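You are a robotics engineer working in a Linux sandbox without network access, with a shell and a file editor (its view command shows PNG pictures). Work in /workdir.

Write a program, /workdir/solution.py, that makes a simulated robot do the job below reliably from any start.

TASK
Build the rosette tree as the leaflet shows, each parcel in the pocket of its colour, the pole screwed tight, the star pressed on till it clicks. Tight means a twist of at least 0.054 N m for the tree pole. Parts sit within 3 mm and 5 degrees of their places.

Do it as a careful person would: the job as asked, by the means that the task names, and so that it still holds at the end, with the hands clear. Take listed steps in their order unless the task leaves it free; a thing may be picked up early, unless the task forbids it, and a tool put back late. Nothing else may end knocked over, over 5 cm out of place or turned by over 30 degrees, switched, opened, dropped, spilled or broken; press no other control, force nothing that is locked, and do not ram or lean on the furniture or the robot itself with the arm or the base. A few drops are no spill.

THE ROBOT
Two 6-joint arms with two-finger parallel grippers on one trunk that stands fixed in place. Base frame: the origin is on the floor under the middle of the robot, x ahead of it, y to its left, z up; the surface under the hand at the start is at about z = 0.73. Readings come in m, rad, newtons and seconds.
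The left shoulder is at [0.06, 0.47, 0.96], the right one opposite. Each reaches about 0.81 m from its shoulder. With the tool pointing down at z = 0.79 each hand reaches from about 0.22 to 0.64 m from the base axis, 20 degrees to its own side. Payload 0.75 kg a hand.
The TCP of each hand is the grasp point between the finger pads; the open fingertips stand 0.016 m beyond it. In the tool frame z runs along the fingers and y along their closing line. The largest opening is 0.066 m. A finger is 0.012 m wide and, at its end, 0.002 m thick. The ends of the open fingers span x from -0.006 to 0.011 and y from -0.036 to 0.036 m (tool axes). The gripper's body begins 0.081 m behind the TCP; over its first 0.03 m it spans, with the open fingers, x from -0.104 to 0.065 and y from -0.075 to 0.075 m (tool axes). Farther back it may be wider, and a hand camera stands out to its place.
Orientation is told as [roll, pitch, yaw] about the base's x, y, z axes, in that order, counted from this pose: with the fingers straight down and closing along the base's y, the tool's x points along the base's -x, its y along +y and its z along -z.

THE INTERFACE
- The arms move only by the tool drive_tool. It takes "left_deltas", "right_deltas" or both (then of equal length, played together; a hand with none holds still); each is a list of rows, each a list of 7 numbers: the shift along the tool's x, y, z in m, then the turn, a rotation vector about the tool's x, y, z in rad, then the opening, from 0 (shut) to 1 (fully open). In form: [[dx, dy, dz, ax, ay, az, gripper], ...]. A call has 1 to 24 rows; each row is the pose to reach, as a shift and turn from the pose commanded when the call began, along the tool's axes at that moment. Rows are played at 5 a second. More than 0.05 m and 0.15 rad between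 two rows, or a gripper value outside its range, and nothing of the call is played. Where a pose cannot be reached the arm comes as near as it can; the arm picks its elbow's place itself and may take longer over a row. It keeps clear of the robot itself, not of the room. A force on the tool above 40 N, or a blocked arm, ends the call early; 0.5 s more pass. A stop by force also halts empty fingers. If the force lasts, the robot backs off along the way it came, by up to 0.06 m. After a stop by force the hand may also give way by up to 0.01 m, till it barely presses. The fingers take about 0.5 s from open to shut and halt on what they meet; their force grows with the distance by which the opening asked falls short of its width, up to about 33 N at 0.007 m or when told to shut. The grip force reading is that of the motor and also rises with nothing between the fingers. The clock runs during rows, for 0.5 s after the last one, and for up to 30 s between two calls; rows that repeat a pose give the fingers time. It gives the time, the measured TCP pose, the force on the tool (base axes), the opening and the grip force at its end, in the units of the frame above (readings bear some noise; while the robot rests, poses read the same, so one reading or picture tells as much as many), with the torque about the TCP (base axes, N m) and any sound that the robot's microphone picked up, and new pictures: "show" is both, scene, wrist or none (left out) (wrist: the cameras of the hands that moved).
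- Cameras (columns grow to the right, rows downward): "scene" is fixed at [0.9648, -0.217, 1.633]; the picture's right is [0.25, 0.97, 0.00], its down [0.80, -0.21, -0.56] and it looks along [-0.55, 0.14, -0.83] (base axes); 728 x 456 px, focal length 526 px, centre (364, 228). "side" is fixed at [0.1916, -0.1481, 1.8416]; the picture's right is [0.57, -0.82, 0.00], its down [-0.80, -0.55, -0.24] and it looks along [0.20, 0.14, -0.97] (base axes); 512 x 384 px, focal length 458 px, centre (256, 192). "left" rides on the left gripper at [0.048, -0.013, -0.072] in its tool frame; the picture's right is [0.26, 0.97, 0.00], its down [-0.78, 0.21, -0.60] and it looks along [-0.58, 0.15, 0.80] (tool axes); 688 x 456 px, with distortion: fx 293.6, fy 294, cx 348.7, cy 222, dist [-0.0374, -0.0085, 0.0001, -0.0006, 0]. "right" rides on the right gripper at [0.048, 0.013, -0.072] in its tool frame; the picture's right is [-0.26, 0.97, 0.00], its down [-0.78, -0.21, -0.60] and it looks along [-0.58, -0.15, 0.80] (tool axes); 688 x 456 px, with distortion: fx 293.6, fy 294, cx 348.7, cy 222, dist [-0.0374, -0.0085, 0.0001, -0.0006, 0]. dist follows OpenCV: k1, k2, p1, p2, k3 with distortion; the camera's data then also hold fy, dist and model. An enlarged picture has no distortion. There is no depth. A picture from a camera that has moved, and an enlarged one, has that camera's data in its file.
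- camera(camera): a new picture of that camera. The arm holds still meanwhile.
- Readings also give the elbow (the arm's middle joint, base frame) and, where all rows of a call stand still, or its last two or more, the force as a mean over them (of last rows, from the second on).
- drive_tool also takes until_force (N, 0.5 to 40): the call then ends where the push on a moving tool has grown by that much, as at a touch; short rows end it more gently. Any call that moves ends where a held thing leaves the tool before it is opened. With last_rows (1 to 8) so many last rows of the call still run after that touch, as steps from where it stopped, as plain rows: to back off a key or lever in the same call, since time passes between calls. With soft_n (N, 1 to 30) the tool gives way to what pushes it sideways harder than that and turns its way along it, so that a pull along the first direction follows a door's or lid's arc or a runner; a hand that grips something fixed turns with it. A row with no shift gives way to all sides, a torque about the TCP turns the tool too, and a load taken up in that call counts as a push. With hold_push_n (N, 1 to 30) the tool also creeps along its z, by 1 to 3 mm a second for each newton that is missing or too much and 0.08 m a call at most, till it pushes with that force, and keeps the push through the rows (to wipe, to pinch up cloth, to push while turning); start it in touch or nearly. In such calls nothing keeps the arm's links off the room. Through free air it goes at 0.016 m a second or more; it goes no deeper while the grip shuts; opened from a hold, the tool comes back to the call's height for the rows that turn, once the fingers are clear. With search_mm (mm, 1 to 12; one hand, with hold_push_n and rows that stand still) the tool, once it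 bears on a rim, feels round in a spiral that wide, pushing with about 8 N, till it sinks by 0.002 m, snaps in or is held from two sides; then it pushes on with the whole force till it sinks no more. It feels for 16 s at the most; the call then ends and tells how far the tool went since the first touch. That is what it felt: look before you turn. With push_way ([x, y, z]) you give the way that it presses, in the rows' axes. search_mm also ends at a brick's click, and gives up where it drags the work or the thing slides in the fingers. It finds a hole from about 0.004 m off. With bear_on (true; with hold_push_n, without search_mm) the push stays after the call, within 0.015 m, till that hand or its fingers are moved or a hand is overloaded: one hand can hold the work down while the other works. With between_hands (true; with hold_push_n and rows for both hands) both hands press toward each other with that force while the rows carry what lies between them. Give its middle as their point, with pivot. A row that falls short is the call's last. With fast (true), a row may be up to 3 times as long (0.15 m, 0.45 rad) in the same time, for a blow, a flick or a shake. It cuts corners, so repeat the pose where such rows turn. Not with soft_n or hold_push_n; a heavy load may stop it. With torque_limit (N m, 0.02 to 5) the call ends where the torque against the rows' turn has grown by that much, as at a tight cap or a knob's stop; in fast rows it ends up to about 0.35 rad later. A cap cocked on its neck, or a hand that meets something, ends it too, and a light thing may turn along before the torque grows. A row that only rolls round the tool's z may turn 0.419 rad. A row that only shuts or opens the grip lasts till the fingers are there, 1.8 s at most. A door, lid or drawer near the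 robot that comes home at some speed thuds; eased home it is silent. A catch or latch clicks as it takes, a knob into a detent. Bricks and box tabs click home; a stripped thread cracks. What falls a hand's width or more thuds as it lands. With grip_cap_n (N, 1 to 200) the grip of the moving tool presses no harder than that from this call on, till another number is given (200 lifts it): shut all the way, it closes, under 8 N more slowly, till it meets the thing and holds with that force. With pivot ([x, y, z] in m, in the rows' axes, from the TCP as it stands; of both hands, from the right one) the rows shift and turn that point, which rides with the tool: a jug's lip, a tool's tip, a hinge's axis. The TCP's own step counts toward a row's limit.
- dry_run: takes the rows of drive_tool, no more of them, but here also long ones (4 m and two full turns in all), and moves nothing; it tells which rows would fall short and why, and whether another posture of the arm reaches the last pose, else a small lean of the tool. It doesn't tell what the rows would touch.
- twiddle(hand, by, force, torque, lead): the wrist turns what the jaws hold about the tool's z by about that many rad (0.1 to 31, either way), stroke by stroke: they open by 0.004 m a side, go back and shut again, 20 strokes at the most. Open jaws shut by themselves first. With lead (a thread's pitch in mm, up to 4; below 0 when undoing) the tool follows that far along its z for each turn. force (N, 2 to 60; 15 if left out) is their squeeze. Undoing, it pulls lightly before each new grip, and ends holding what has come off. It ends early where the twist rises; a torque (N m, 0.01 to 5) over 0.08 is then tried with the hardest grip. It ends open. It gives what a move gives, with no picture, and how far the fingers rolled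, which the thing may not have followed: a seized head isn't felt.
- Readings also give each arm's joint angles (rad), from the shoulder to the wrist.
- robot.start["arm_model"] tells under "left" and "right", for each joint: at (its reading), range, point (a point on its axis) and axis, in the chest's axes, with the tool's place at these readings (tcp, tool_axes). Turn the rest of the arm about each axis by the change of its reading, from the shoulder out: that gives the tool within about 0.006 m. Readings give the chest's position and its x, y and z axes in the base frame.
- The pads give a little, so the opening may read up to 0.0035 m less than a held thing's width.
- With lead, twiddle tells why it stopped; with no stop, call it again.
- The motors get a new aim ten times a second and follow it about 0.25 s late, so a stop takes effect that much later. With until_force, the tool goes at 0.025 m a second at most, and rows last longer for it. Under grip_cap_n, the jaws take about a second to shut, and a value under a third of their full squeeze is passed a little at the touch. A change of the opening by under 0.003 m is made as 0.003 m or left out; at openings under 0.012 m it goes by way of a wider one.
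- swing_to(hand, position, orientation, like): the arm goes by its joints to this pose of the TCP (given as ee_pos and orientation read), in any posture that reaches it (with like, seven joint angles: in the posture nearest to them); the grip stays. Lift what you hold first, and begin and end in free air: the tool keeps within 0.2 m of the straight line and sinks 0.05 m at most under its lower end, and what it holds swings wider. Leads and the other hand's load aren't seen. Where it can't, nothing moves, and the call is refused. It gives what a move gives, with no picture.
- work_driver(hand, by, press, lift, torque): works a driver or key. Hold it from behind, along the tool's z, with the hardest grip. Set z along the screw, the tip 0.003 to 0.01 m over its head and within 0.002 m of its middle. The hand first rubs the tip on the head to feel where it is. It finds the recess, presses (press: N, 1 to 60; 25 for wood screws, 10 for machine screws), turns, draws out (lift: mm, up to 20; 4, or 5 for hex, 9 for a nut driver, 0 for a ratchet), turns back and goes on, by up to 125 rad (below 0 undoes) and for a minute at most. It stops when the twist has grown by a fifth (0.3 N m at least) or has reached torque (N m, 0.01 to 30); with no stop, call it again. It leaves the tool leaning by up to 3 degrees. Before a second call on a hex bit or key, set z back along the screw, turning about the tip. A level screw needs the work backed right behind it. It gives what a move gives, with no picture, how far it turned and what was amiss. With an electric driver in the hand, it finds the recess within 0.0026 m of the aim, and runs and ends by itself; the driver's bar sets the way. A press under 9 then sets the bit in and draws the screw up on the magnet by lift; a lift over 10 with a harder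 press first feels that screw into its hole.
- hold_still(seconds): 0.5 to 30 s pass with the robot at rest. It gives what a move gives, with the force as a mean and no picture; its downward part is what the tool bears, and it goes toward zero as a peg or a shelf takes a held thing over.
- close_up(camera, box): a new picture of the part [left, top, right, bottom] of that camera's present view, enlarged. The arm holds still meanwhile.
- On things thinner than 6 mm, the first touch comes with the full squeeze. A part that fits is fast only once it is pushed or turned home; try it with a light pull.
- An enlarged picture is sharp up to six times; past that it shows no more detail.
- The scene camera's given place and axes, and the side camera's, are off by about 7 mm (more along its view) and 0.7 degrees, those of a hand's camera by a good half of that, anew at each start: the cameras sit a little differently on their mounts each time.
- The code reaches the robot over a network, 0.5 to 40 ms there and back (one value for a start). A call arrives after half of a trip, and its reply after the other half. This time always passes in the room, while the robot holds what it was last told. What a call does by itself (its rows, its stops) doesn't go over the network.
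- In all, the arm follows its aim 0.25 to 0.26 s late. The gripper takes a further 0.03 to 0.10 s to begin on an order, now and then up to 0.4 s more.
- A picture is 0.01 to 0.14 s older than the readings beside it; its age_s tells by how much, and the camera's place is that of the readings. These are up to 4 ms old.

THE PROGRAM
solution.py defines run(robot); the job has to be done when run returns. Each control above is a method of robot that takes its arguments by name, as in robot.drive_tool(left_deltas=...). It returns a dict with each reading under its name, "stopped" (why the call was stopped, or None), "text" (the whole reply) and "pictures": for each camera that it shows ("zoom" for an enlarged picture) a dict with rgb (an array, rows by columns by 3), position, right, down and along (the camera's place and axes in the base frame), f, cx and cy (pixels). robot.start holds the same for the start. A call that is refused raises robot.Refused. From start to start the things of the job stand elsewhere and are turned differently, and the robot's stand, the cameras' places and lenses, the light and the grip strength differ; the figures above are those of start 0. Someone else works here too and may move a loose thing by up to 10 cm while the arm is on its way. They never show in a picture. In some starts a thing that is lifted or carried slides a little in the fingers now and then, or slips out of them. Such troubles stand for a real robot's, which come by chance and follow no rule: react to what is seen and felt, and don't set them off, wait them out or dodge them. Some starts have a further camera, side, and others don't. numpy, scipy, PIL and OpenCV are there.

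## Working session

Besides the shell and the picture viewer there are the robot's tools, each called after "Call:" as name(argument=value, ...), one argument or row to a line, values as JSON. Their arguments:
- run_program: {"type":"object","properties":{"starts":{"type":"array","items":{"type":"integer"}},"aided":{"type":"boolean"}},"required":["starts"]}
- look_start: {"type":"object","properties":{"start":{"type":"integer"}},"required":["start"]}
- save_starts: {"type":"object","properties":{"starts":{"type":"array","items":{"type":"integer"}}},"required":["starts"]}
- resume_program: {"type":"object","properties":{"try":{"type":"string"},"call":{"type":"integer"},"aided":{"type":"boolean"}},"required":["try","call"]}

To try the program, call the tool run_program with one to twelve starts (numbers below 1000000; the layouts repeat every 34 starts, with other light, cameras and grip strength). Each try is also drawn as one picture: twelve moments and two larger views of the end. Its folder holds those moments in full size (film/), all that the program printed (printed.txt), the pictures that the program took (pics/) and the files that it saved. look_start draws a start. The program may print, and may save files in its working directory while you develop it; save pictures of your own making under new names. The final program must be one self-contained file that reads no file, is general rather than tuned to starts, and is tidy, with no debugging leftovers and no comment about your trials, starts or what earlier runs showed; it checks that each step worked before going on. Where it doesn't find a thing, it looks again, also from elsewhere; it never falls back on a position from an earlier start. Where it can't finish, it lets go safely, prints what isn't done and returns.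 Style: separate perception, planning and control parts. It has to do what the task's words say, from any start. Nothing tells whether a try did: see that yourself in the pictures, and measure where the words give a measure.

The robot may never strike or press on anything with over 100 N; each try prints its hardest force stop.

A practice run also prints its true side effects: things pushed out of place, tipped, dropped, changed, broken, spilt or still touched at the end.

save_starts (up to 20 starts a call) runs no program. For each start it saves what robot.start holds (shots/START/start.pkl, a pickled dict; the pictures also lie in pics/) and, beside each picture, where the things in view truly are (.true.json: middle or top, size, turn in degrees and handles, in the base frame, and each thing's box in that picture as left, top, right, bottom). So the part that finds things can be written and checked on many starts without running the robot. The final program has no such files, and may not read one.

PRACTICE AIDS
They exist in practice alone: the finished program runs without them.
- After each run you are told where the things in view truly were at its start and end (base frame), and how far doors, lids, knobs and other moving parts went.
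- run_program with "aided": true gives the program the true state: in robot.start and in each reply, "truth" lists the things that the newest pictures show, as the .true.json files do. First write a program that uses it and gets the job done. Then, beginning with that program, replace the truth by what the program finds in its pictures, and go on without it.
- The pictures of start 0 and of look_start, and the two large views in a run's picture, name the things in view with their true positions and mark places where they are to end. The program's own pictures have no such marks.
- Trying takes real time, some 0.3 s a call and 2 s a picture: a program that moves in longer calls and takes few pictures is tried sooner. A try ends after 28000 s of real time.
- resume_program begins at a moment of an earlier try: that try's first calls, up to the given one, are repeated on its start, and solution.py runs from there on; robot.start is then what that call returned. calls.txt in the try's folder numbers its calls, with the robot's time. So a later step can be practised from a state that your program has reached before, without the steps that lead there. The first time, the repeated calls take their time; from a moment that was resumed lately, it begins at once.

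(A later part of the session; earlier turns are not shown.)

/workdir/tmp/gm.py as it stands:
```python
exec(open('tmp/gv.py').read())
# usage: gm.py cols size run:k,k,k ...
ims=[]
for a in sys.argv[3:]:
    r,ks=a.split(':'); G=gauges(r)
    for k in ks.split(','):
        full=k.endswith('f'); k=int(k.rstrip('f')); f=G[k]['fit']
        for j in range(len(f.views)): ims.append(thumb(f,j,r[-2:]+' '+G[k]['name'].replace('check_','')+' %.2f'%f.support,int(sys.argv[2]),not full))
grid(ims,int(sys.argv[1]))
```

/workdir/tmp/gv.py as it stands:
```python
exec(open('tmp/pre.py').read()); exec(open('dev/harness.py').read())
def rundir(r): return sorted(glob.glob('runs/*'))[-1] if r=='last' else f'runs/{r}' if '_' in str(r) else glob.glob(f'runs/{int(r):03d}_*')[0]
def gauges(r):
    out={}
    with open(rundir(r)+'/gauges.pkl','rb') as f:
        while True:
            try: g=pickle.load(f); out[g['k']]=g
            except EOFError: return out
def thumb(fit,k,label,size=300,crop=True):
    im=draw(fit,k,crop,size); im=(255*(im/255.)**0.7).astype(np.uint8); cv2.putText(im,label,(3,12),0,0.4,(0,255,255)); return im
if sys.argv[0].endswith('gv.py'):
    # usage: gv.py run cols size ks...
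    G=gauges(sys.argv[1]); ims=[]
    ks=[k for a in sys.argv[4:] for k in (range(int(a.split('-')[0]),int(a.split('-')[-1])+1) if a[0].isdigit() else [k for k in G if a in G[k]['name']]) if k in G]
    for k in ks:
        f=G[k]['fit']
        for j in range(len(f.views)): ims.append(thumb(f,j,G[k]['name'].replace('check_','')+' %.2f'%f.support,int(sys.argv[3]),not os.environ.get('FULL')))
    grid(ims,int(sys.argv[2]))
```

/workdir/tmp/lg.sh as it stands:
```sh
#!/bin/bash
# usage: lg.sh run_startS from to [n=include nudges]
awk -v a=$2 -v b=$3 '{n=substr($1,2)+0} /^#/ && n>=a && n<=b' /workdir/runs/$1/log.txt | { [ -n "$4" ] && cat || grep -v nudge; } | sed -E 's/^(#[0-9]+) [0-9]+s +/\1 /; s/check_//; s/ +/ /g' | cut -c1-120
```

Call:
run_program(
  starts=[81,83,84,85,87,76,77,71,73,70],
)

```text
start 81: the program ran to its end; ended at 1883 s after 1462 calls; force stops 0; side effects: none; picture: runs/055_start81/film.png
truly, at the start (base frame, m): red toy parcel middle [0.429, -0.184, 0.751], turned -2.0 degrees; blue toy parcel middle [0.314, -0.006, 0.751], turned 120.0 degrees; red toy parcel middle [0.326, -0.095, 0.751], turned -82.0 degrees; blue toy parcel middle [0.375, -0.131, 0.751], turned 168.0 degrees; tree trunk middle [0.588, 0.08, 0.764], turned 101.0 degrees; giant green rosette middle [0.588, 0.208, 0.751], turned 131.0 degrees; red spacer bead middle [0.3, 0.144, 0.744], turned 54.0 degrees; huge cream rosette middle [0.587, -0.38, 0.751], turned -90.0 degrees; red spacer bead middle [0.403, 0.264, 0.735], turned -73.0 degrees; large green rosette middle [0.492, -0.267, 0.75], turned -90.0 degrees; red spacer bead middle [0.326, 0.04, 0.744], turned -22.0 degrees; medium cream rosette middle [0.509, 0.047, 0.75], turned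 81.0 degrees; red spacer bead middle [0.403, 0.008, 0.744], turned -82.0 degrees; small green rosette middle [0.442, -0.4, 0.75], turned -90.0 degrees; red spacer bead middle [0.434, -0.046, 0.744], turned 25.0 degrees; little cream rosette middle [0.4, 0.125, 0.749], turned -167.0 degrees
truly, at the end (base frame, m): red toy parcel middle [0.557, -0.146, 0.765], turned -1.0 degrees; blue toy parcel middle [0.558, -0.075, 0.765], turned -1.0 degrees; red toy parcel middle [0.487, -0.073, 0.765], turned 179.0 degrees; blue toy parcel middle [0.485, -0.145, 0.765], turned 89.0 degrees; tree trunk middle [0.522, -0.11, 0.786], turned 74.0 degrees; giant green rosette middle [0.522, -0.109, 0.814], turned 115.0 degrees; red spacer bead middle [0.522, -0.11, 0.905], turned 8.0 degrees; huge cream rosette middle [0.521, -0.11, 0.839], turned -51.0 degrees; red spacer bead middle [0.522, -0.11, 0.955], turned -98.0 degrees; large green rosette middle [0.522, -0.11, 0.864], turned -82.0 degrees; red spacer bead middle [0.521, -0.11, 0.88], turned -141.0 degrees; medium cream rosette middle [0.522, -0.11, 0.889], turned 142.0 degrees; red spacer bead middle [0.521, -0.11, 0.856], turned -18.0 degrees; small green rosette middle [0.521, -0.11, 0.914], turned -98.0 degrees; red spacer bead middle [0.522, -0.11, 0.93], turned 80.0 degrees; little cream rosette middle [0.521, -0.11, 0.94], turned 173.0 degrees
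The tree is built.
calls 1445 real 2998s

start 83: the program ran to its end; ended at 2023 s after 1594 calls; force stops 0; side effects: none; picture: runs/055_start83/film.png
truly, at the start (base frame, m): red toy parcel middle [0.334, -0.242, 0.751], turned -81.0 degrees; blue toy parcel middle [0.306, 0.049, 0.751], turned 122.0 degrees; red toy parcel middle [0.303, -0.029, 0.751], turned -155.0 degrees; blue toy parcel middle [0.427, -0.092, 0.751], turned 5.0 degrees; tree trunk middle [0.6, 0.08, 0.764], turned 38.0 degrees; giant green rosette middle [0.61, 0.271, 0.751], turned 174.0 degrees; red spacer bead middle [0.383, 0.105, 0.744], turned -14.0 degrees; huge cream rosette middle [0.571, -0.366, 0.751], turned 96.0 degrees; red spacer bead middle [0.407, 0.185, 0.744], turned -176.0 degrees; large green rosette middle [0.492, -0.217, 0.75], turned -90.0 degrees; red spacer bead middle [0.331, 0.271, 0.744], turned -8.0 degrees; medium cream rosette middle [0.492, 0.09, 0.75], turned -90.0 degrees; red spacer bead middle [0.379, -0.065, 0.744], turned -105.0 degrees; small green rosette middle [0.442, -0.35, 0.75], turned -90.0 degrees; red spacer bead middle [0.417, 0.05, 0.744], turned 156.0 degrees; little cream rosette middle [0.444, 0.293, 0.748], turned -43.0 degrees
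truly, at the end (base frame, m): red toy parcel middle [0.486, -0.024, 0.765], turned 180.0 degrees; blue toy parcel middle [0.557, -0.024, 0.765], turned 0.0 degrees; red toy parcel middle [0.557, -0.096, 0.765], turned 180.0 degrees; blue toy parcel middle [0.486, -0.095, 0.765], turned 0.0 degrees; tree trunk middle [0.521, -0.06, 0.786], turned 40.0 degrees; giant green rosette middle [0.521, -0.06, 0.814], turned 141.0 degrees; red spacer bead middle [0.521, -0.059, 0.855], turned -9.0 degrees; huge cream rosette middle [0.521, -0.06, 0.839], turned 64.0 degrees; red spacer bead middle [0.522, -0.06, 0.93], turned 141.0 degrees; large green rosette middle [0.521, -0.06, 0.864], turned -72.0 degrees; red spacer bead middle [0.522, -0.06, 0.955], turned 24.0 degrees; medium cream rosette middle [0.522, -0.059, 0.889], turned -97.0 degrees; red spacer bead middle [0.521, -0.06, 0.831], turned -168.0 degrees; small green rosette middle [0.522, -0.059, 0.914], turned -88.0 degrees; red spacer bead middle [0.521, -0.059, 0.88], turned 157.0 degrees; little cream rosette middle [0.522, -0.059, 0.94], turned -92.0 degrees
Setback: the blue parcel does not go into its pocket.
Setback: the medium cream rosette has shifted.
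Setback: the medium cream rosette is not where it was seen.
The tree is built.
calls 1574 real 3287s

start 84: the program ran to its end; ended at 2074 s after 1689 calls; force stops 0; side effects: none; picture: runs/055_start84/film.png
truly, at the start (base frame, m): red toy parcel middle [0.297, -0.091, 0.751], turned -99.0 degrees; blue toy parcel middle [0.355, -0.017, 0.751], turned -114.0 degrees; red toy parcel middle [0.297, -0.028, 0.751], turned -85.0 degrees; blue toy parcel middle [0.357, -0.266, 0.751], turned -91.0 degrees; tree trunk middle [0.557, 0.04, 0.764], turned -90.0 degrees; giant green rosette middle [0.532, 0.202, 0.751], turned -90.0 degrees; red spacer bead middle [0.417, 0.339, 0.735], turned 95.0 degrees; huge cream rosette middle [0.547, -0.411, 0.75], turned 6.0 degrees; red spacer bead middle [0.263, 0.102, 0.744], turned 139.0 degrees; large green rosette middle [0.442, -0.217, 0.75], turned -90.0 degrees; red spacer bead middle [0.281, 0.309, 0.735], turned 30.0 degrees; medium cream rosette middle [0.364, 0.084, 0.75], turned 72.0 degrees; red spacer bead middle [0.241, -0.013, 0.741], turned -146.0 degrees; small green rosette middle [0.408, -0.374, 0.75], turned 24.0 degrees; red spacer bead middle [0.362, -0.06, 0.744], turned -90.0 degrees; little cream rosette middle [0.375, 0.247, 0.749], turned 5.0 degrees
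truly, at the end (base frame, m): red toy parcel middle [0.436, -0.025, 0.765], turned 0.0 degrees; blue toy parcel middle [0.437, -0.096, 0.765], turned -180.0 degrees; red toy parcel middle [0.508, -0.095, 0.765], turned -90.0 degrees; blue toy parcel middle [0.507, -0.025, 0.765], turned -180.0 degrees; tree trunk middle [0.473, -0.06, 0.786], turned -99.0 degrees; giant green rosette middle [0.472, -0.06, 0.814], turned -104.0 degrees; red spacer bead middle [0.472, -0.06, 0.831], turned 38.0 degrees; huge cream rosette middle [0.472, -0.061, 0.839], turned -6.0 degrees; red spacer bead middle [0.472, -0.061, 0.855], turned 156.0 degrees; large green rosette middle [0.472, -0.06, 0.864], turned -119.0 degrees; red spacer bead middle [0.472, -0.06, 0.88], turned 37.0 degrees; medium cream rosette middle [0.472, -0.06, 0.889], turned 116.0 degrees; red spacer bead middle [0.472, -0.06, 0.955], turned 51.0 degrees; small green rosette middle [0.472, -0.06, 0.914], turned 115.0 degrees; red spacer bead middle [0.472, -0.06, 0.93], turned -53.0 degrees; little cream rosette middle [0.472, -0.06, 0.94], turned 10.0 degrees
Setback: the pole's stud does not go into the base.
Setback: the red bead has shifted.
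Setback: the tiny green rosette is not in the hand.
The tree is built.
calls 1665 real 3658s

start 85: the program ran to its end; ended at 2193 s after 1754 calls; force stops 0; side effects: none; picture: runs/055_start85/film.png
truly, at the start (base frame, m): red toy parcel middle [0.347, -0.141, 0.751], turned -99.0 degrees; blue toy parcel middle [0.311, -0.031, 0.751], turned -139.0 degrees; red toy parcel middle [0.467, -0.007, 0.751], turned 25.0 degrees; blue toy parcel middle [0.421, -0.13, 0.751], turned 2.0 degrees; tree trunk middle [0.603, 0.055, 0.764], turned 147.0 degrees; giant green rosette middle [0.627, 0.21, 0.751], turned -138.0 degrees; red spacer bead middle [0.421, 0.018, 0.744], turned 114.0 degrees; huge cream rosette middle [0.642, -0.44, 0.751], turned 98.0 degrees; red spacer bead middle [0.475, 0.304, 0.735], turned 81.0 degrees; large green rosette middle [0.492, -0.267, 0.75], turned -90.0 degrees; red spacer bead middle [0.336, 0.101, 0.744], turned -178.0 degrees; medium cream rosette middle [0.456, 0.127, 0.75], turned -168.0 degrees; red spacer bead middle [0.62, -0.096, 0.744], turned -21.0 degrees; small green rosette middle [0.509, -0.444, 0.75], turned 81.0 degrees; red spacer bead middle [0.361, -0.099, 0.744], turned -168.0 degrees; little cream rosette middle [0.342, 0.28, 0.74], turned -135.0 degrees
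truly, at the end (base frame, m): red toy parcel middle [0.557, -0.146, 0.765], turned 179.0 degrees; blue toy parcel middle [0.486, -0.144, 0.765], turned 179.0 degrees; red toy parcel middle [0.486, -0.074, 0.765], turned -1.0 degrees; blue toy parcel middle [0.558, -0.074, 0.765], turned -1.0 degrees; tree trunk middle [0.522, -0.11, 0.786], turned 142.0 degrees; giant green rosette middle [0.521, -0.109, 0.814], turned -173.0 degrees; red spacer bead middle [0.522, -0.11, 0.93], turned 170.0 degrees; huge cream rosette middle [0.522, -0.11, 0.839], turned -171.0 degrees; large green rosette middle [0.522, -0.11, 0.864], turned -66.0 degrees; red spacer bead middle [0.522, -0.109, 0.905], turned -125.0 degrees; medium cream rosette middle [0.522, -0.11, 0.889], turned 128.0 degrees; red spacer bead middle [0.522, -0.11, 0.856], turned 22.0 degrees; small green rosette middle [0.522, -0.109, 0.914], turned 94.0 degrees; red spacer bead middle [0.522, -0.11, 0.831], turned -152.0 degrees; little cream rosette middle [0.522, -0.109, 0.94], turned -127.0 degrees; red spacer bead middle [0.522, -0.11, 0.88], turned 128.0 degrees
#1481 ['heard: thud']
Setback: the gold star is not where it was seen.
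Setback: the watching hand does not find its bearings.
Setback: the watching hand does not find its bearings.
Setback: the watching hand does not find its bearings.
Setback: the watching hand does not find its bearings.
The tree is built.
calls 1734 real 3709s

start 87: the program ran to its end; ended at 1830 s after 1424 calls; force stops 0; side effects: none; picture: runs/055_start87/film.png
truly, at the start (base frame, m): red toy parcel middle [0.323, -0.167, 0.751], turned -60.0 degrees; blue toy parcel middle [0.535, 0.087, 0.751], turned 106.0 degrees; red toy parcel middle [0.402, 0.029, 0.751], turned 129.0 degrees; blue toy parcel middle [0.389, -0.213, 0.751], turned -114.0 degrees; tree trunk middle [0.594, 0.139, 0.764], turned -130.0 degrees; giant green rosette middle [0.601, 0.311, 0.751], turned 15.0 degrees; red spacer bead middle [0.302, 0.209, 0.744], turned 173.0 degrees; huge cream rosette middle [0.638, -0.331, 0.751], turned 162.0 degrees; red spacer bead middle [0.384, 0.326, 0.744], turned 23.0 degrees; large green rosette middle [0.518, -0.144, 0.75], turned 178.0 degrees; red spacer bead middle [0.489, 0.128, 0.744], turned -137.0 degrees; medium cream rosette middle [0.417, 0.243, 0.75], turned -101.0 degrees; red spacer bead middle [0.413, 0.087, 0.744], turned 69.0 degrees; small green rosette middle [0.38, -0.304, 0.75], turned 105.0 degrees; red spacer bead middle [0.304, -0.004, 0.744], turned -8.0 degrees; little cream rosette middle [0.47, 0.355, 0.746], turned -87.0 degrees
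truly, at the end (base frame, m): red toy parcel middle [0.557, -0.045, 0.765], turned -180.0 degrees; blue toy parcel middle [0.557, 0.026, 0.765], turned -179.0 degrees; red toy parcel middle [0.486, 0.025, 0.765], turned 90.0 degrees; blue toy parcel middle [0.485, -0.046, 0.765], turned 0.0 degrees; tree trunk middle [0.521, -0.01, 0.786], turned -83.0 degrees; giant green rosette middle [0.521, -0.01, 0.814], turned -77.0 degrees; red spacer bead middle [0.521, -0.009, 0.855], turned 172.0 degrees; huge cream rosette middle [0.522, -0.01, 0.839], turned -130.0 degrees; red spacer bead middle [0.521, -0.01, 0.831], turned -8.0 degrees; large green rosette middle [0.521, -0.01, 0.864], turned -175.0 degrees; red spacer bead middle [0.521, -0.009, 0.955], turned -96.0 degrees; medium cream rosette middle [0.521, -0.01, 0.889], turned -145.0 degrees; red spacer bead middle [0.521, -0.01, 0.88], turned 75.0 degrees; small green rosette middle [0.521, -0.01, 0.914], turned 82.0 degrees; red spacer bead middle [0.521, -0.01, 0.905], turned -83.0 degrees; little cream rosette middle [0.521, -0.01, 0.94], turned -118.0 degrees
The tree is built.
calls 1400 real 2905s

start 76: the program ran to its end; ended at 2409 s after 1842 calls; force stops 0; side effects: none; picture: runs/055_start76/film.png
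truly, at the start (base frame, m): red toy parcel middle [0.4, -0.055, 0.751], turned -57.0 degrees; blue toy parcel middle [0.314, 0.113, 0.751], turned -72.0 degrees; red toy parcel middle [0.301, 0.001, 0.751], turned -59.0 degrees; blue toy parcel middle [0.624, -0.02, 0.751], turned -53.0 degrees; tree trunk middle [0.576, 0.132, 0.764], turned 25.0 degrees; giant green rosette middle [0.637, 0.313, 0.751], turned 76.0 degrees; red spacer bead middle [0.47, 0.341, 0.74], turned 163.0 degrees; huge cream rosette middle [0.585, -0.364, 0.75], turned 128.0 degrees; red spacer bead middle [0.37, 0.238, 0.744], turned 103.0 degrees; large green rosette middle [0.507, -0.175, 0.75], turned 171.0 degrees; red spacer bead middle [0.422, 0.349, 0.735], turned 46.0 degrees; medium cream rosette middle [0.428, 0.133, 0.75], turned -177.0 degrees; red spacer bead middle [0.505, 0.109, 0.744], turned 51.0 degrees; small green rosette middle [0.439, -0.333, 0.75], turned 79.0 degrees; red spacer bead middle [0.346, 0.057, 0.744], turned -22.0 degrees; little cream rosette middle [0.331, 0.306, 0.749], turned -75.0 degrees
truly, at the end (base frame, m): red toy parcel middle [0.486, 0.025, 0.765], turned -90.0 degrees; blue toy parcel middle [0.557, 0.026, 0.765], turned 0.0 degrees; red toy parcel middle [0.557, -0.045, 0.765], turned -180.0 degrees; blue toy parcel middle [0.486, -0.046, 0.765], turned -180.0 degrees; tree trunk middle [0.522, -0.01, 0.786], turned 37.0 degrees; giant green rosette middle [0.522, -0.01, 0.814], turned -7.0 degrees; red spacer bead middle [0.522, -0.01, 0.905], turned 21.0 degrees; huge cream rosette middle [0.522, -0.01, 0.839], turned 133.0 degrees; red spacer bead middle [0.522, -0.01, 0.955], turned 113.0 degrees; large green rosette middle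 [0.522, -0.01, 0.864], turned 160.0 degrees; red spacer bead middle [0.522, -0.01, 0.88], turned 36.0 degrees; medium cream rosette middle [0.522, -0.01, 0.889], turned 131.0 degrees; red spacer bead middle [0.522, -0.01, 0.93], turned -7.0 degrees; small green rosette middle [0.522, -0.01, 0.914], turned 77.0 degrees; red spacer bead middle [0.522, -0.01, 0.856], turned -6.0 degrees; little cream rosette middle [0.522, -0.01, 0.94], turned -95.0 degrees
Setback: the blue parcel is not where it was seen.
Setback: the blue parcel does not go into its pocket.
Setback: the red parcel does not go into its pocket.
#890 ['heard: thud']
Setback: the huge cream rosette does not sit well in the hand.
Setback: the huge cream rosette does not sit well in the hand.
Setback: the huge cream rosette does not sit well in the hand.
Setback: the huge cream rosette is not in the hand.
Setback: the red bead does not sit well in the hand.
Setback: the large green rosette does not go onto the pole.
Setback: the large green rosette does not sit well in the hand.
Setback: the watching hand does not find its bearings.
Setback: the watching hand does not find its bearings.
Setback: the watching hand does not find its bearings.
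Setback: the large green rosette does not sit in its place.
Setback: the tiny green rosette is not in the hand.
The tree is built.
calls 1820 real 4047s

start 77: the program ran to its end; ended at 1947 s after 1499 calls; force stops 0; side effects: none; picture: runs/055_start77/film.png
truly, at the start (base frame, m): red toy parcel middle [0.363, -0.123, 0.751], turned -87.0 degrees; blue toy parcel middle [0.29, 0.048, 0.751], turned 27.0 degrees; red toy parcel middle [0.355, 0.052, 0.751], turned -77.0 degrees; blue toy parcel middle [0.361, -0.247, 0.751], turned 113.0 degrees; tree trunk middle [0.525, 0.049, 0.764], turned 171.0 degrees; giant green rosette middle [0.56, 0.269, 0.751], turned -113.0 degrees; red spacer bead middle [0.309, 0.263, 0.744], turned 103.0 degrees; huge cream rosette middle [0.518, -0.436, 0.748], turned -173.0 degrees; red spacer bead middle [0.432, 0.357, 0.735], turned -63.0 degrees; large green rosette middle [0.442, -0.217, 0.75], turned -90.0 degrees; red spacer bead middle [0.256, 0.132, 0.744], turned 53.0 degrees; medium cream rosette middle [0.378, 0.153, 0.75], turned 150.0 degrees; red spacer bead middle [0.362, -0.005, 0.744], turned -90.0 degrees; small green rosette middle [0.383, -0.42, 0.747], turned 13.0 degrees; red spacer bead middle [0.362, -0.06, 0.744], turned -90.0 degrees; little cream rosette middle [0.402, 0.261, 0.749], turned -91.0 degrees
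truly, at the end (base frame, m): red toy parcel middle [0.437, -0.024, 0.765], turned -91.0 degrees; blue toy parcel middle [0.508, -0.025, 0.765], turned -91.0 degrees; red toy parcel middle [0.507, -0.096, 0.765], turned 179.0 degrees; blue toy parcel middle [0.436, -0.095, 0.765], turned 89.0 degrees; tree trunk middle [0.472, -0.06, 0.786], turned -170.0 degrees; giant green rosette middle [0.472, -0.059, 0.814], turned -140.0 degrees; red spacer bead middle [0.472, -0.059, 0.855], turned 80.0 degrees; huge cream rosette middle [0.472, -0.06, 0.839], turned -147.0 degrees; red spacer bead middle [0.472, -0.06, 0.831], turned -122.0 degrees; large green rosette middle [0.472, -0.06, 0.864], turned -56.0 degrees; red spacer bead middle [0.472, -0.06, 0.88], turned 81.0 degrees; medium cream rosette middle [0.472, -0.06, 0.889], turned 171.0 degrees; red spacer bead middle [0.472, -0.06, 0.905], turned -22.0 degrees; small green rosette middle [0.472, -0.06, 0.914], turned 38.0 degrees; red spacer bead middle [0.472, -0.06, 0.93], turned -142.0 degrees; little cream rosette middle [0.472, -0.06, 0.94], turned -88.0 degrees
The tree is built.
calls 1478 real 3397s

start 71: the program ran to its end; ended at 2825 s after 2359 calls; force stops 3, the hardest at 42 N; side effects: none; picture: runs/055_start71/film.png
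truly, at the start (base frame, m): red toy parcel middle [0.36, -0.045, 0.751], turned 138.0 degrees; blue toy parcel middle [0.41, 0.05, 0.751], turned 132.0 degrees; red toy parcel middle [0.304, 0.112, 0.751], turned 97.0 degrees; blue toy parcel middle [0.405, -0.138, 0.751], turned -164.0 degrees; tree trunk middle [0.568, 0.137, 0.764], turned 136.0 degrees; giant green rosette middle [0.589, 0.347, 0.75], turned 149.0 degrees; red spacer bead middle [0.292, 0.214, 0.741], turned -148.0 degrees; huge cream rosette middle [0.635, -0.324, 0.751], turned -113.0 degrees; red spacer bead middle [0.384, 0.227, 0.744], turned -6.0 degrees; large green rosette middle [0.492, -0.167, 0.75], turned -90.0 degrees; red spacer bead middle [0.307, 0.295, 0.744], turned -32.0 degrees; medium cream rosette middle [0.492, 0.14, 0.75], turned -90.0 degrees; red spacer bead middle [0.411, 0.102, 0.744], turned -67.0 degrees; small green rosette middle [0.454, -0.294, 0.75], turned 75.0 degrees; red spacer bead middle [0.402, -0.001, 0.744], turned -95.0 degrees; little cream rosette middle [0.418, 0.354, 0.746], turned 117.0 degrees
truly, at the end (base frame, m): red toy parcel middle [0.487, 0.026, 0.765], turned 89.0 degrees; blue toy parcel middle [0.558, 0.025, 0.765], turned -91.0 degrees; red toy parcel middle [0.557, -0.046, 0.765], turned -1.0 degrees; blue toy parcel middle [0.486, -0.045, 0.765], turned -91.0 degrees; tree trunk middle [0.523, -0.01, 0.786], turned 174.0 degrees; giant green rosette middle [0.523, -0.01, 0.814], turned 110.0 degrees; red spacer bead middle [0.523, -0.01, 0.955], turned -27.0 degrees; huge cream rosette middle [0.523, -0.01, 0.839], turned -130.0 degrees; red spacer bead middle [0.522, -0.01, 0.905], turned -41.0 degrees; large green rosette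 middle [0.523, -0.01, 0.864], turned -52.0 degrees; red spacer bead middle [0.522, -0.01, 0.88], turned -38.0 degrees; medium cream rosette middle [0.523, -0.01, 0.889], turned -143.0 degrees; red spacer bead middle [0.522, -0.01, 0.831], turned -90.0 degrees; small green rosette middle [0.523, -0.01, 0.914], turned 78.0 degrees; red spacer bead middle [0.522, -0.01, 0.93], turned -42.0 degrees; little cream rosette middle [0.523, -0.01, 0.94], turned 81.0 degrees
Setback: the blue parcel does not go into its pocket.
Setback: the red bead has shifted.
Setback: the star sits askew on the pole.
Setback: the gold star is not in the hand.
Setback: the gold star is not where it was seen.
Setback: the right arm did not get there: stopped in row 2 (right hand): the force on the tool passed its limit at 40 N (the readings are from after the stop); the commanded pose is now the measured one.
Setback: the right arm did not get there: stopped in row 3 (right hand): the force on the tool passed its limit at 40 N (the readings are from after the stop); the commanded pose is now the measured one.
Setback: the gold star is not where it was seen.
Setback: the right arm did not get there: stopped in row 2 (right hand): the force on the tool passed its limit at 42 N (the readings are from after the stop); the commanded pose is now the measured one.
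Setback: the gold star is not where it was seen.
Setback: there is no way to bring the gold star.
Setback: there is no way to bring the gold star.
Setback: there is no way to bring the gold star.
Setback: the gold star is not where it was seen.
Setback: there is no way to bring the gold star.
Setback: there is no way to bring the gold star.
ABORT
calls 2345 real 5275s

start 73: the program ran to its end; ended at 1837 s after 1819 calls; force stops 0; side effects: none; picture: runs/055_start73/film.png
truly, at the start (base frame, m): red toy parcel middle [0.36, -0.136, 0.751], turned 157.0 degrees; blue toy parcel middle [0.276, 0.049, 0.751], turned -32.0 degrees; red toy parcel middle [0.569, -0.052, 0.751], turned -116.0 degrees; blue toy parcel middle [0.545, -0.234, 0.751], turned 135.0 degrees; tree trunk middle [0.567, 0.004, 0.764], turned -104.0 degrees; giant green rosette middle [0.532, 0.202, 0.751], turned -90.0 degrees; red spacer bead middle [0.443, 0.367, 0.735], turned 123.0 degrees; huge cream rosette middle [0.571, -0.416, 0.749], turned -99.0 degrees; red spacer bead middle [0.367, 0.095, 0.744], turned 81.0 degrees; large green rosette middle [0.442, -0.217, 0.75], turned -90.0 degrees; red spacer bead middle [0.251, 0.173, 0.744], turned -5.0 degrees; medium cream rosette middle [0.442, 0.09, 0.75], turned -90.0 degrees; red spacer bead middle [0.256, -0.035, 0.744], turned -129.0 degrees; small green rosette middle [0.395, -0.4, 0.75], turned 68.0 degrees; red spacer bead middle [0.302, -0.008, 0.744], turned -50.0 degrees; little cream rosette middle [0.328, 0.219, 0.749], turned 49.0 degrees
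truly, at the end (base frame, m): red toy parcel middle [0.508, -0.097, 0.765], turned -180.0 degrees; blue toy parcel middle [0.508, -0.024, 0.765], turned 180.0 degrees; red toy parcel middle [0.56, -0.063, 0.755], turned -137.0 degrees; blue toy parcel middle [0.436, -0.097, 0.765], turned 0.0 degrees; tree trunk middle [0.567, 0.004, 0.764], turned -104.0 degrees; giant green rosette middle [0.532, 0.202, 0.751], turned -90.0 degrees; red spacer bead middle [0.443, 0.367, 0.735], turned 123.0 degrees; huge cream rosette middle [0.571, -0.417, 0.749], turned -99.0 degrees; red spacer bead middle [0.367, 0.095, 0.744], turned 81.0 degrees; large green rosette middle [0.442, -0.217, 0.75], turned -90.0 degrees; red spacer bead middle [0.251, 0.173, 0.744], turned -5.0 degrees; medium cream rosette middle [0.442, 0.09, 0.75], turned -90.0 degrees; red spacer bead middle [0.256, -0.035, 0.744], turned -129.0 degrees; small green rosette middle [0.395, -0.4, 0.75], turned 68.0 degrees; red spacer bead middle [0.302, -0.008, 0.744], turned -50.0 degrees; little cream rosette middle [0.328, 0.219, 0.749], turned 49.0 degrees
Setback: the blue parcel does not go into its pocket.
Setback: the red parcel is not in the hand.
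Setback: the red parcel is not where it was seen.
Setback: there is no way to bring the red parcel.
Setback: there is no way to bring the red parcel.
Setback: the red parcel is not where it was seen.
Setback: there is no way to bring the red parcel.
Setback: there is no way to bring the red parcel.
Setback: there is no way to bring the red parcel.
Setback: there is no way to bring the red parcel.
Setback: there is no way to bring the red parcel.
Setback: there is no way to bring the red parcel.
Setback: there is no way to bring the red parcel.
Setback: there is no way to bring the red parcel.
Setback: there is no way to bring the red parcel.
Setback: there is no way to bring the red parcel.
Setback: there is no way to bring the red parcel.
Setback: there is no way to bring the red parcel.
Not done (there is no way to bring the red parcel); not in place: red parcel, wooden pole, brown trunk, giant green rosette, red bead, huge cream rosette, red bead, large green rosette, red bead, medium cream rosette, red bead, small green rosette, red bead, little cream rosette, red bead, tiny green rosette, gold star
calls 1817 real 2092s

start 70: the program ran to its end; ended at 2051 s after 1593 calls; force stops 0; side effects: none; picture: runs/055_start70/film.png
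truly, at the start (base frame, m): red toy parcel middle [0.304, -0.143, 0.751], turned -95.0 degrees; blue toy parcel middle [0.337, 0.058, 0.751], turned 92.0 degrees; red toy parcel middle [0.341, -0.006, 0.751], turned 98.0 degrees; blue toy parcel middle [0.611, -0.047, 0.751], turned -10.0 degrees; tree trunk middle [0.627, 0.187, 0.764], turned -17.0 degrees; giant green rosette middle [0.635, 0.319, 0.751], turned -116.0 degrees; red spacer bead middle [0.349, 0.302, 0.744], turned 139.0 degrees; huge cream rosette middle [0.601, -0.336, 0.751], turned 57.0 degrees; red spacer bead middle [0.473, 0.343, 0.74], turned 124.0 degrees; large green rosette middle [0.492, -0.167, 0.75], turned -90.0 degrees; red spacer bead middle [0.49, 0.411, 0.735], turned 88.0 degrees; medium cream rosette middle [0.492, 0.14, 0.75], turned -90.0 degrees; red spacer bead middle [0.412, 0.045, 0.744], turned -90.0 degrees; small green rosette middle [0.444, -0.352, 0.75], turned -143.0 degrees; red spacer bead middle [0.354, 0.103, 0.744], turned -29.0 degrees; little cream rosette middle [0.316, 0.17, 0.749], turned 178.0 degrees
truly, at the end (base frame, m): red toy parcel middle [0.487, 0.026, 0.765], turned -91.0 degrees; blue toy parcel middle [0.558, 0.025, 0.765], turned 89.0 degrees; red toy parcel middle [0.557, -0.045, 0.765], turned -1.0 degrees; blue toy parcel middle [0.486, -0.044, 0.765], turned -91.0 degrees; tree trunk middle [0.522, -0.009, 0.786], turned -54.0 degrees; giant green rosette middle [0.522, -0.01, 0.814], turned -143.0 degrees; red spacer bead middle [0.522, -0.01, 0.88], turned 129.0 degrees; huge cream rosette middle [0.522, -0.01, 0.839], turned 37.0 degrees; large green rosette middle [0.522, -0.009, 0.864], turned -142.0 degrees; red spacer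 bead middle [0.522, -0.01, 0.831], turned 37.0 degrees; medium cream rosette middle [0.522, -0.009, 0.889], turned -97.0 degrees; red spacer bead middle [0.522, -0.01, 0.93], turned -66.0 degrees; small green rosette middle [0.522, -0.009, 0.914], turned -144.0 degrees; red spacer bead middle [0.522, -0.009, 0.905], turned -38.0 degrees; little cream rosette middle [0.522, -0.009, 0.94], turned -153.0 degrees; red spacer bead middle [0.522, -0.009, 0.955], turned -53.0 degrees
Setback: the pole's stud does not go into the base.
The tree is built.
calls 1577 real 3572s
```

```bash
cd /workdir; grep -n "gold star\|gold_star\|TROUBLE\|press\|ENTRY" runs/055_start71/log.txt | awk -F'#' '{split($2,a," "); if (a[1]>1480) print "#"$2}' | sed -E 's/^(#[0-9]+) [0-9]+s +/\1 /; s/check_//; s/ +/ /g' | cut -c1-130 | head -70
```

```text
#1482 g212 enter gold_star n1 sup 0.84 d [-1.3 -2.6 0.1] [1.0 0.0 0.2]
#1482 ENTRY depth 6.9 off 0.6 tilt 1 slip [-0.8 0.1 0.4]
#1491 g213 lying gold_star n1 sup 0.85 d [0.7 -0.9 -2.0] [0.1 0.0 7.6]
#1491 TROUBLE the star sits askew on the pole
#1491 ERRAND gold star right lean 1.4 cost 0.8 at [526.3 -8.2 984.1] 
#1497 g214 lying gold_star n1 sup 0.80 d [-0.2 1.3 0.6] [0.1 -0.1 0.6]
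#1503 g215 lying gold_star n2 sup 0.60 d [0.3 0.2 -0.8] [-0.0 0.1 0.7]
#1515 TROUBLE the gold star is not in the hand
#1525 g216 lying gold_star n2 sup 0.66 d [0.3 -3.7 -7.7] [-0.1 0.3 7.9]
#1525 ERRAND gold star right lean 1.4 cost 0.8 at [525.4 -7.4 983.2] 
#1532 g217 lying gold_star n1 sup 0.86 d [0.4 0.7 -0.1] [0.2 0.3 0.7]
#1538 g218 lying gold_star n2 sup 0.50 d [-1.7 0.6 0.1] [-0.3 0.1 1.4]
#1538 TROUBLE the gold star is not where it was seen
#1548 g219 lying gold_star n2 sup 0.69 d [-0.0 -3.6 -7.6] [-0.1 0.2 8.2]
#1548 ERRAND gold star right lean 1.4 cost 0.8 at [525.0 -7.3 983.2] 
#1555 g220 lying gold_star n1 sup 0.89 d [0.8 0.1 0.5] [-0.1 0.1 0.7]
#1561 g221 lying gold_star n2 sup 0.54 d [-1.7 0.9 -0.2] [-0.1 1.4 -2.4]
#1568 TROUBLE the right arm did not get there: stopped in row 2 (right hand): the force on the tool passed its limit at 40 N (the 
#1569 ERRAND gold star right lean 1.4 cost 0.7 at [524.3 -6.3 983.5] 
#1574 g222 lying gold_star n1 sup 0.80 d [2.7 -0.3 -3.4] [0.2 -1.7 1.8]
#1580 g223 lying gold_star n2 sup 0.55 d [-0.1 -0.0 0.0] [-0.0 0.2 -0.1]
#1582 TROUBLE the right arm did not get there: stopped in row 3 (right hand): the force on the tool passed its limit at 40 N (the 
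#1582 ERRAND gold star right lean 1.4 cost 1.1 at [526.8 -6.6 980.1] 
#1587 g224 lying gold_star n1 sup 0.44 d [-4.3 13.5 7.4] [-2.5 14.0 3.0]
#1587 TROUBLE the gold star is not where it was seen
#1597 g225 lying gold_star n2 sup 0.68 d [0.5 -3.6 -7.6] [0.0 0.1 8.4]
#1597 ERRAND gold star right lean 1.4 cost 0.8 at [525.6 -7.3 983.3] 
#1604 g226 lying gold_star n1 sup 0.84 d [1.0 7.1 1.8] [-1.9 -0.5 0.2]
#1609 g227 lying gold_star n2 sup 0.58 d [3.8 -0.9 0.4] [0.6 0.8 0.3]
#1613 TROUBLE the right arm did not get there: stopped in row 2 (right hand): the force on the tool passed its limit at 42 N (the 
#1614 ERRAND gold star right lean 1.4 cost 0.5 at [530.4 -0.9 985.5] 
#1621 g228 lying gold_star n1 sup 0.31 d [-5.1 -5.1 -3.7] [0.9 0.4 -1.0]
#1621 TROUBLE the gold star is not where it was seen
#1631 g229 lying gold_star n2 sup 0.34 d [-6.7 -2.9 -5.4] [-0.6 8.2 2.0]
#1631 TROUBLE the gold star is not where it was seen
#1729 SURVEY missing: ['gold star']
#1729 TROUBLE there is no way to bring the gold star
#1737 g230 lying gold_star n2 sup 0.38 d [-6.9 -3.1 -5.6] [-0.1 8.5 1.9]
#1737 TROUBLE the gold star is not where it was seen
#1837 SURVEY missing: ['gold star']
#1837 TROUBLE there is no way to bring the gold star
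#1845 g231 lying gold_star n2 sup 0.38 d [-7.7 -2.6 -5.8] [2.3 9.3 1.9]
#1845 TROUBLE the gold star is not where it was seen
#1929 SURVEY missing: ['gold star']
#1929 TROUBLE there is no way to bring the gold star
#1937 g232 lying gold_star n2 sup 0.37 d [-7.0 -2.7 -5.4] [-0.6 8.4 2.0]
#1937 TROUBLE the gold star is not where it was seen
#2020 ERRAND gold star right lean 1.15 cost 15.9 at [647.0 -704.2 739.5] spot [350.5 -309.4 749.8]
#2025 g233 lying gold_star n1 sup 0.19 d [4.3 -1.4 -10.9] [-52.3 -110.0 109.4]
#2025 TROUBLE the gold star is not where it was seen
#2035 g234 lying gold_star n2 sup 0.35 d [5.0 -3.8 -5.4] [-1.3 -7.7 -1.5]
#2035 TROUBLE the gold star is not where it was seen
#2135 SURVEY missing: ['gold star']
#2135 TROUBLE there is no way to bring the gold star
#2143 g235 lying gold_star n2 sup 0.29 d [0.8 -2.7 -1.3] [-0.4 -0.7 -2.0]
#2143 TROUBLE the gold star is not where it was seen
#2243 SURVEY missing: ['gold star']
#2243 TROUBLE there is no way to bring the gold star
#2251 g236 lying gold_star n2 sup 0.39 d [-7.6 -2.8 -6.2] [1.9 8.6 1.9]
#2251 TROUBLE the gold star is not where it was seen
#2345 SURVEY missing: ['gold star']
#2345 TROUBLE there is no way to bring the gold star
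```

```bash
cd /workdir; tmp/lg.sh 055_start73 90 520 | grep -v "^#.* grip" | head -70
```

```text
#94 SURVEY missing: []
#94 ERRAND red bead right lean 0.65 cost 10.5 at [580.0 -114.9 741.9] spot [324.5 -286.5 747.3]
#100 g1 lying red_bead n1 sup 0.74 d [0.5 1.4 1.0] [-0.0 -0.0 0.0]
#105 g2 lying red_bead n2 sup 0.79 d [0.0 -0.1 -0.1] [-0.0 -0.0 0.5]
#120 g3 held red_bead n1 sup 0.94 d [-0.1 -0.3 -0.7] [-0.1 -0.2 -0.1]
#129 g4 lying red_bead n1 sup 0.78 d [0.5 0.4 0.9] [-0.0 -0.1 0.6]
#129 ERRAND blue parcel right lean 0.6 cost 0.6 at [277.3 46.8 750.6] 
#134 g5 lying blue_parcel n1 sup 0.95 d [-1.3 -1.0 0.9] [0.2 0.2 0.4]
#139 g6 lying blue_parcel n2 sup 0.85 d [-0.1 0.3 -0.2] [0.3 0.1 0.1]
#146 DELIVER blue parcel 5
#150 g7 held blue_parcel n1 sup 0.78 d [0.2 -0.5 0.7] [-0.0 0.5 -0.4]
#153 g8 held blue_parcel n1 sup 0.72 d [0.3 0.4 -0.3] [0.1 -0.1 0.1]
#153 g9 base BASE n1 sup 0.93 d [0.5 0.3 0.9] [0.1 0.0 0.1]
#169 g10 held blue_parcel n1 sup 0.88 d [0.4 -0.2 0.4] [-0.7 -1.2 0.2]
#169 TROUBLE the blue parcel does not go into its pocket
#169 RECOVER
#170 DELIVER blue parcel 4
#173 g11 held blue_parcel n1 sup 0.77 d [0.2 0.1 -0.4] [0.1 0.0 0.0]
#176 g12 held blue_parcel n1 sup 0.85 d [-0.1 -0.5 0.1] [0.0 -0.1 0.0]
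#176 g13 base BASE n1 sup 0.93 d [-0.2 -0.3 -0.2] [0.0 0.0 -0.0]
#193 g14 held blue_parcel n1 sup 0.67 d [0.1 0.3 0.5] [0.2 -0.3 -0.1]
#198 g15 lying blue_parcel n1 sup 0.98 d [-0.3 0.5 0.3] [-0.1 0.1 -0.2]
#198 ERRAND red parcel right lean 0.35 cost 0.2 at [359.1 -140.1 748.7] 
#202 g16 lying red_parcel n1 sup 0.95 d [0.1 0.5 1.6] [0.2 0.3 0.1]
#207 g17 lying red_parcel n2 sup 0.91 d [0.0 -0.1 -0.1] [0.1 0.1 0.0]
#214 DELIVER red parcel 5
#218 g18 held red_parcel n1 sup 0.96 d [-0.1 -0.1 -0.1] [-0.1 0.1 -0.3]
#221 g19 held red_parcel n1 sup 0.95 d [0.0 -0.4 0.1] [0.0 0.0 -0.1]
#221 g20 base BASE n1 sup 0.89 d [0.2 0.1 0.1] [-0.0 -0.0 -0.1]
#235 g21 held red_parcel n1 sup 0.81 d [0.3 0.2 -0.3] [0.1 -0.2 0.2]
#240 g22 lying red_parcel n1 sup 0.99 d [-0.8 -0.6 0.8] [-0.2 0.5 -0.2]
#240 ERRAND blue parcel right lean 0.35 cost 0.4 at [541.9 -240.6 748.8] 
#247 g23 lying blue_parcel n1 sup 0.97 d [-0.9 -0.6 0.4] [0.2 0.2 0.3]
#252 g24 lying blue_parcel n2 sup 0.80 d [0.0 0.2 -0.2] [0.1 -0.0 -0.1]
#260 DELIVER blue parcel 5
#265 g25 held blue_parcel n1 sup 0.91 d [1.4 -0.2 -0.2] [-0.2 0.1 -0.3]
#268 g26 held blue_parcel n1 sup 0.90 d [0.3 -0.4 -0.2] [0.1 0.0 -0.1]
#268 g27 base BASE n1 sup 0.89 d [0.0 -0.1 -0.3] [0.1 0.0 0.1]
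#277 g28 held blue_parcel n1 sup 0.81 d [0.1 0.0 0.0] [0.1 -0.3 0.2]
#282 g29 lying blue_parcel n1 sup 0.89 d [-0.9 -0.1 0.8] [-0.1 0.2 0.2]
#282 ERRAND red parcel right lean 0.35 cost 9.8 at [569.1 -59.1 748.6] spot [294.5 73.5 761.9]
#286 g30 lying red_parcel n1 sup 0.99 d [-0.2 1.0 1.1] [0.2 0.2 -0.1]
#291 g31 lying red_parcel n2 sup 0.99 d [0.0 -0.0 0.1] [0.0 0.0 -0.0]
#301 TROUBLE the red parcel is not in the hand
#301 RECOVER
#401 SURVEY missing: []
#401 ERRAND red parcel right lean 0.35 cost 8.7 at [561.3 -68.3 749.2] spot [294.5 73.5 761.9]
#407 g32 lying red_parcel n1 sup 0.31 d [-7.0 -2.1 9.7] [-2.5 -4.3 -2.2]
#407 TROUBLE the red parcel is not where it was seen
#407 RECOVER
#508 SURVEY missing: ['red parcel']
#508 TROUBLE there is no way to bring the red parcel
#508 RECOVER
```

```bash
cd /workdir; python3 tmp/gm.py 3 420 055_start73:30f,31f,32f; cp tmp/a.png tmp/b.png; sed -n '292,302p' runs/055_start73/calls.log | cut -c1-260; tmp/lg.sh 055_start73 291 301 n; python3 tmp/gm.py 4 330 055_start71:212f,213f,214f,215f,216f,218f,221f,223f
```

```text
#292 drive_tool {'right_deltas': 2} | t: 343.9 ; right joints allow a turn about the tool's z of: [3.142, -2.793]
#293 drive_tool {'right_deltas': 2} | t: 344.8 ; right joints allow a turn about the tool's z of: [3.142, -2.793]
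#294 drive_tool {'right_deltas': 2} | t: 345.7 ; right joints allow a turn about the tool's z of: [3.142, -2.793]
#295 drive_tool {'right_deltas': 2} | t: 346.6 ; right joints allow a turn about the tool's z of: [3.142, -2.793]
#296 drive_tool {'right_deltas': 1} | t: 347.3 ; right joints allow a turn about the tool's z of: [3.142, -2.793]
#297 drive_tool {'right_deltas': 2} | t: 348.9 ; right joints allow a turn about the tool's z of: [3.142, -2.793]
#298 drive_tool {'right_deltas': 7, 'grip_cap_n': 8} | t: 351.8 ; right joints allow a turn about the tool's z of: [3.142, -2.793]
#299 drive_tool {'right_deltas': 4} | t: 353.1 ; right joints allow a turn about the tool's z of: [3.142, -2.793]
#300 swing_to {'hand': 'right', 'position': [0.29344235567580623, 0.09068005007556217, 0.8682390787053544], 'orientation': [-0.0448955870621317, -0.44714006294613373, 1.6179142509316755], 'like': [1.121578926329962 | t: 353.8 ; stopped (right hand): the held t
#301 swing_to {'hand': 'right', 'position': [0.5722897246268525, -0.04428919520495633, 0.8633035265786664], 'orientation': [-0.009254715231054922, -0.4270349717022448, 0.8507789115565294], 'like': [0.67428486361080 | t: 354.5
#302 swing_to {'hand': 'right', 'position': [0.5374670229551365, -0.005981339505208537, 0.8480762432683135], 'orientation': [-0.004325554319422664, -0.40028221397537855, 0.8504289189628367], 'like': [0.762095564565 | t: 355.6
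#291 g31 lying red_parcel n2 sup 0.99 d [0.0 -0.0 0.1] [0.0 0.0 -0.0]
#292 nudge [-0.9 0.4 -3.7] step [0.0 2.5 4.6 2.1 -3.7 0.0] err [0.5 3.6 5.6 2.6 -8.7 -0.6]
#293 nudge [1.0 -2.6 0.1] step [-0.9 -1.9 -2.5 -2.0 2.8 0.0] err [-3.6 0.4 -2.7 -2.0 7.8 -3.5]
#294 nudge [0.7 -0.9 -1.3] step [3.6 2.8 0.0 2.0 -7.3 2.9] err [-3.5 -0.7 6.7 7.3 -8.6 -3.1]
#295 nudge [-0.3 0.2 0.7] step [3.3 -0.9 -3.1 -6.6 5.2 2.5] err [1.5 -1.0 -0.7 -3.6 2.3 -0.6]
#298 grip 0.0253 7.9
#301 TROUBLE the red parcel is not in the hand
#301 RECOVER
```

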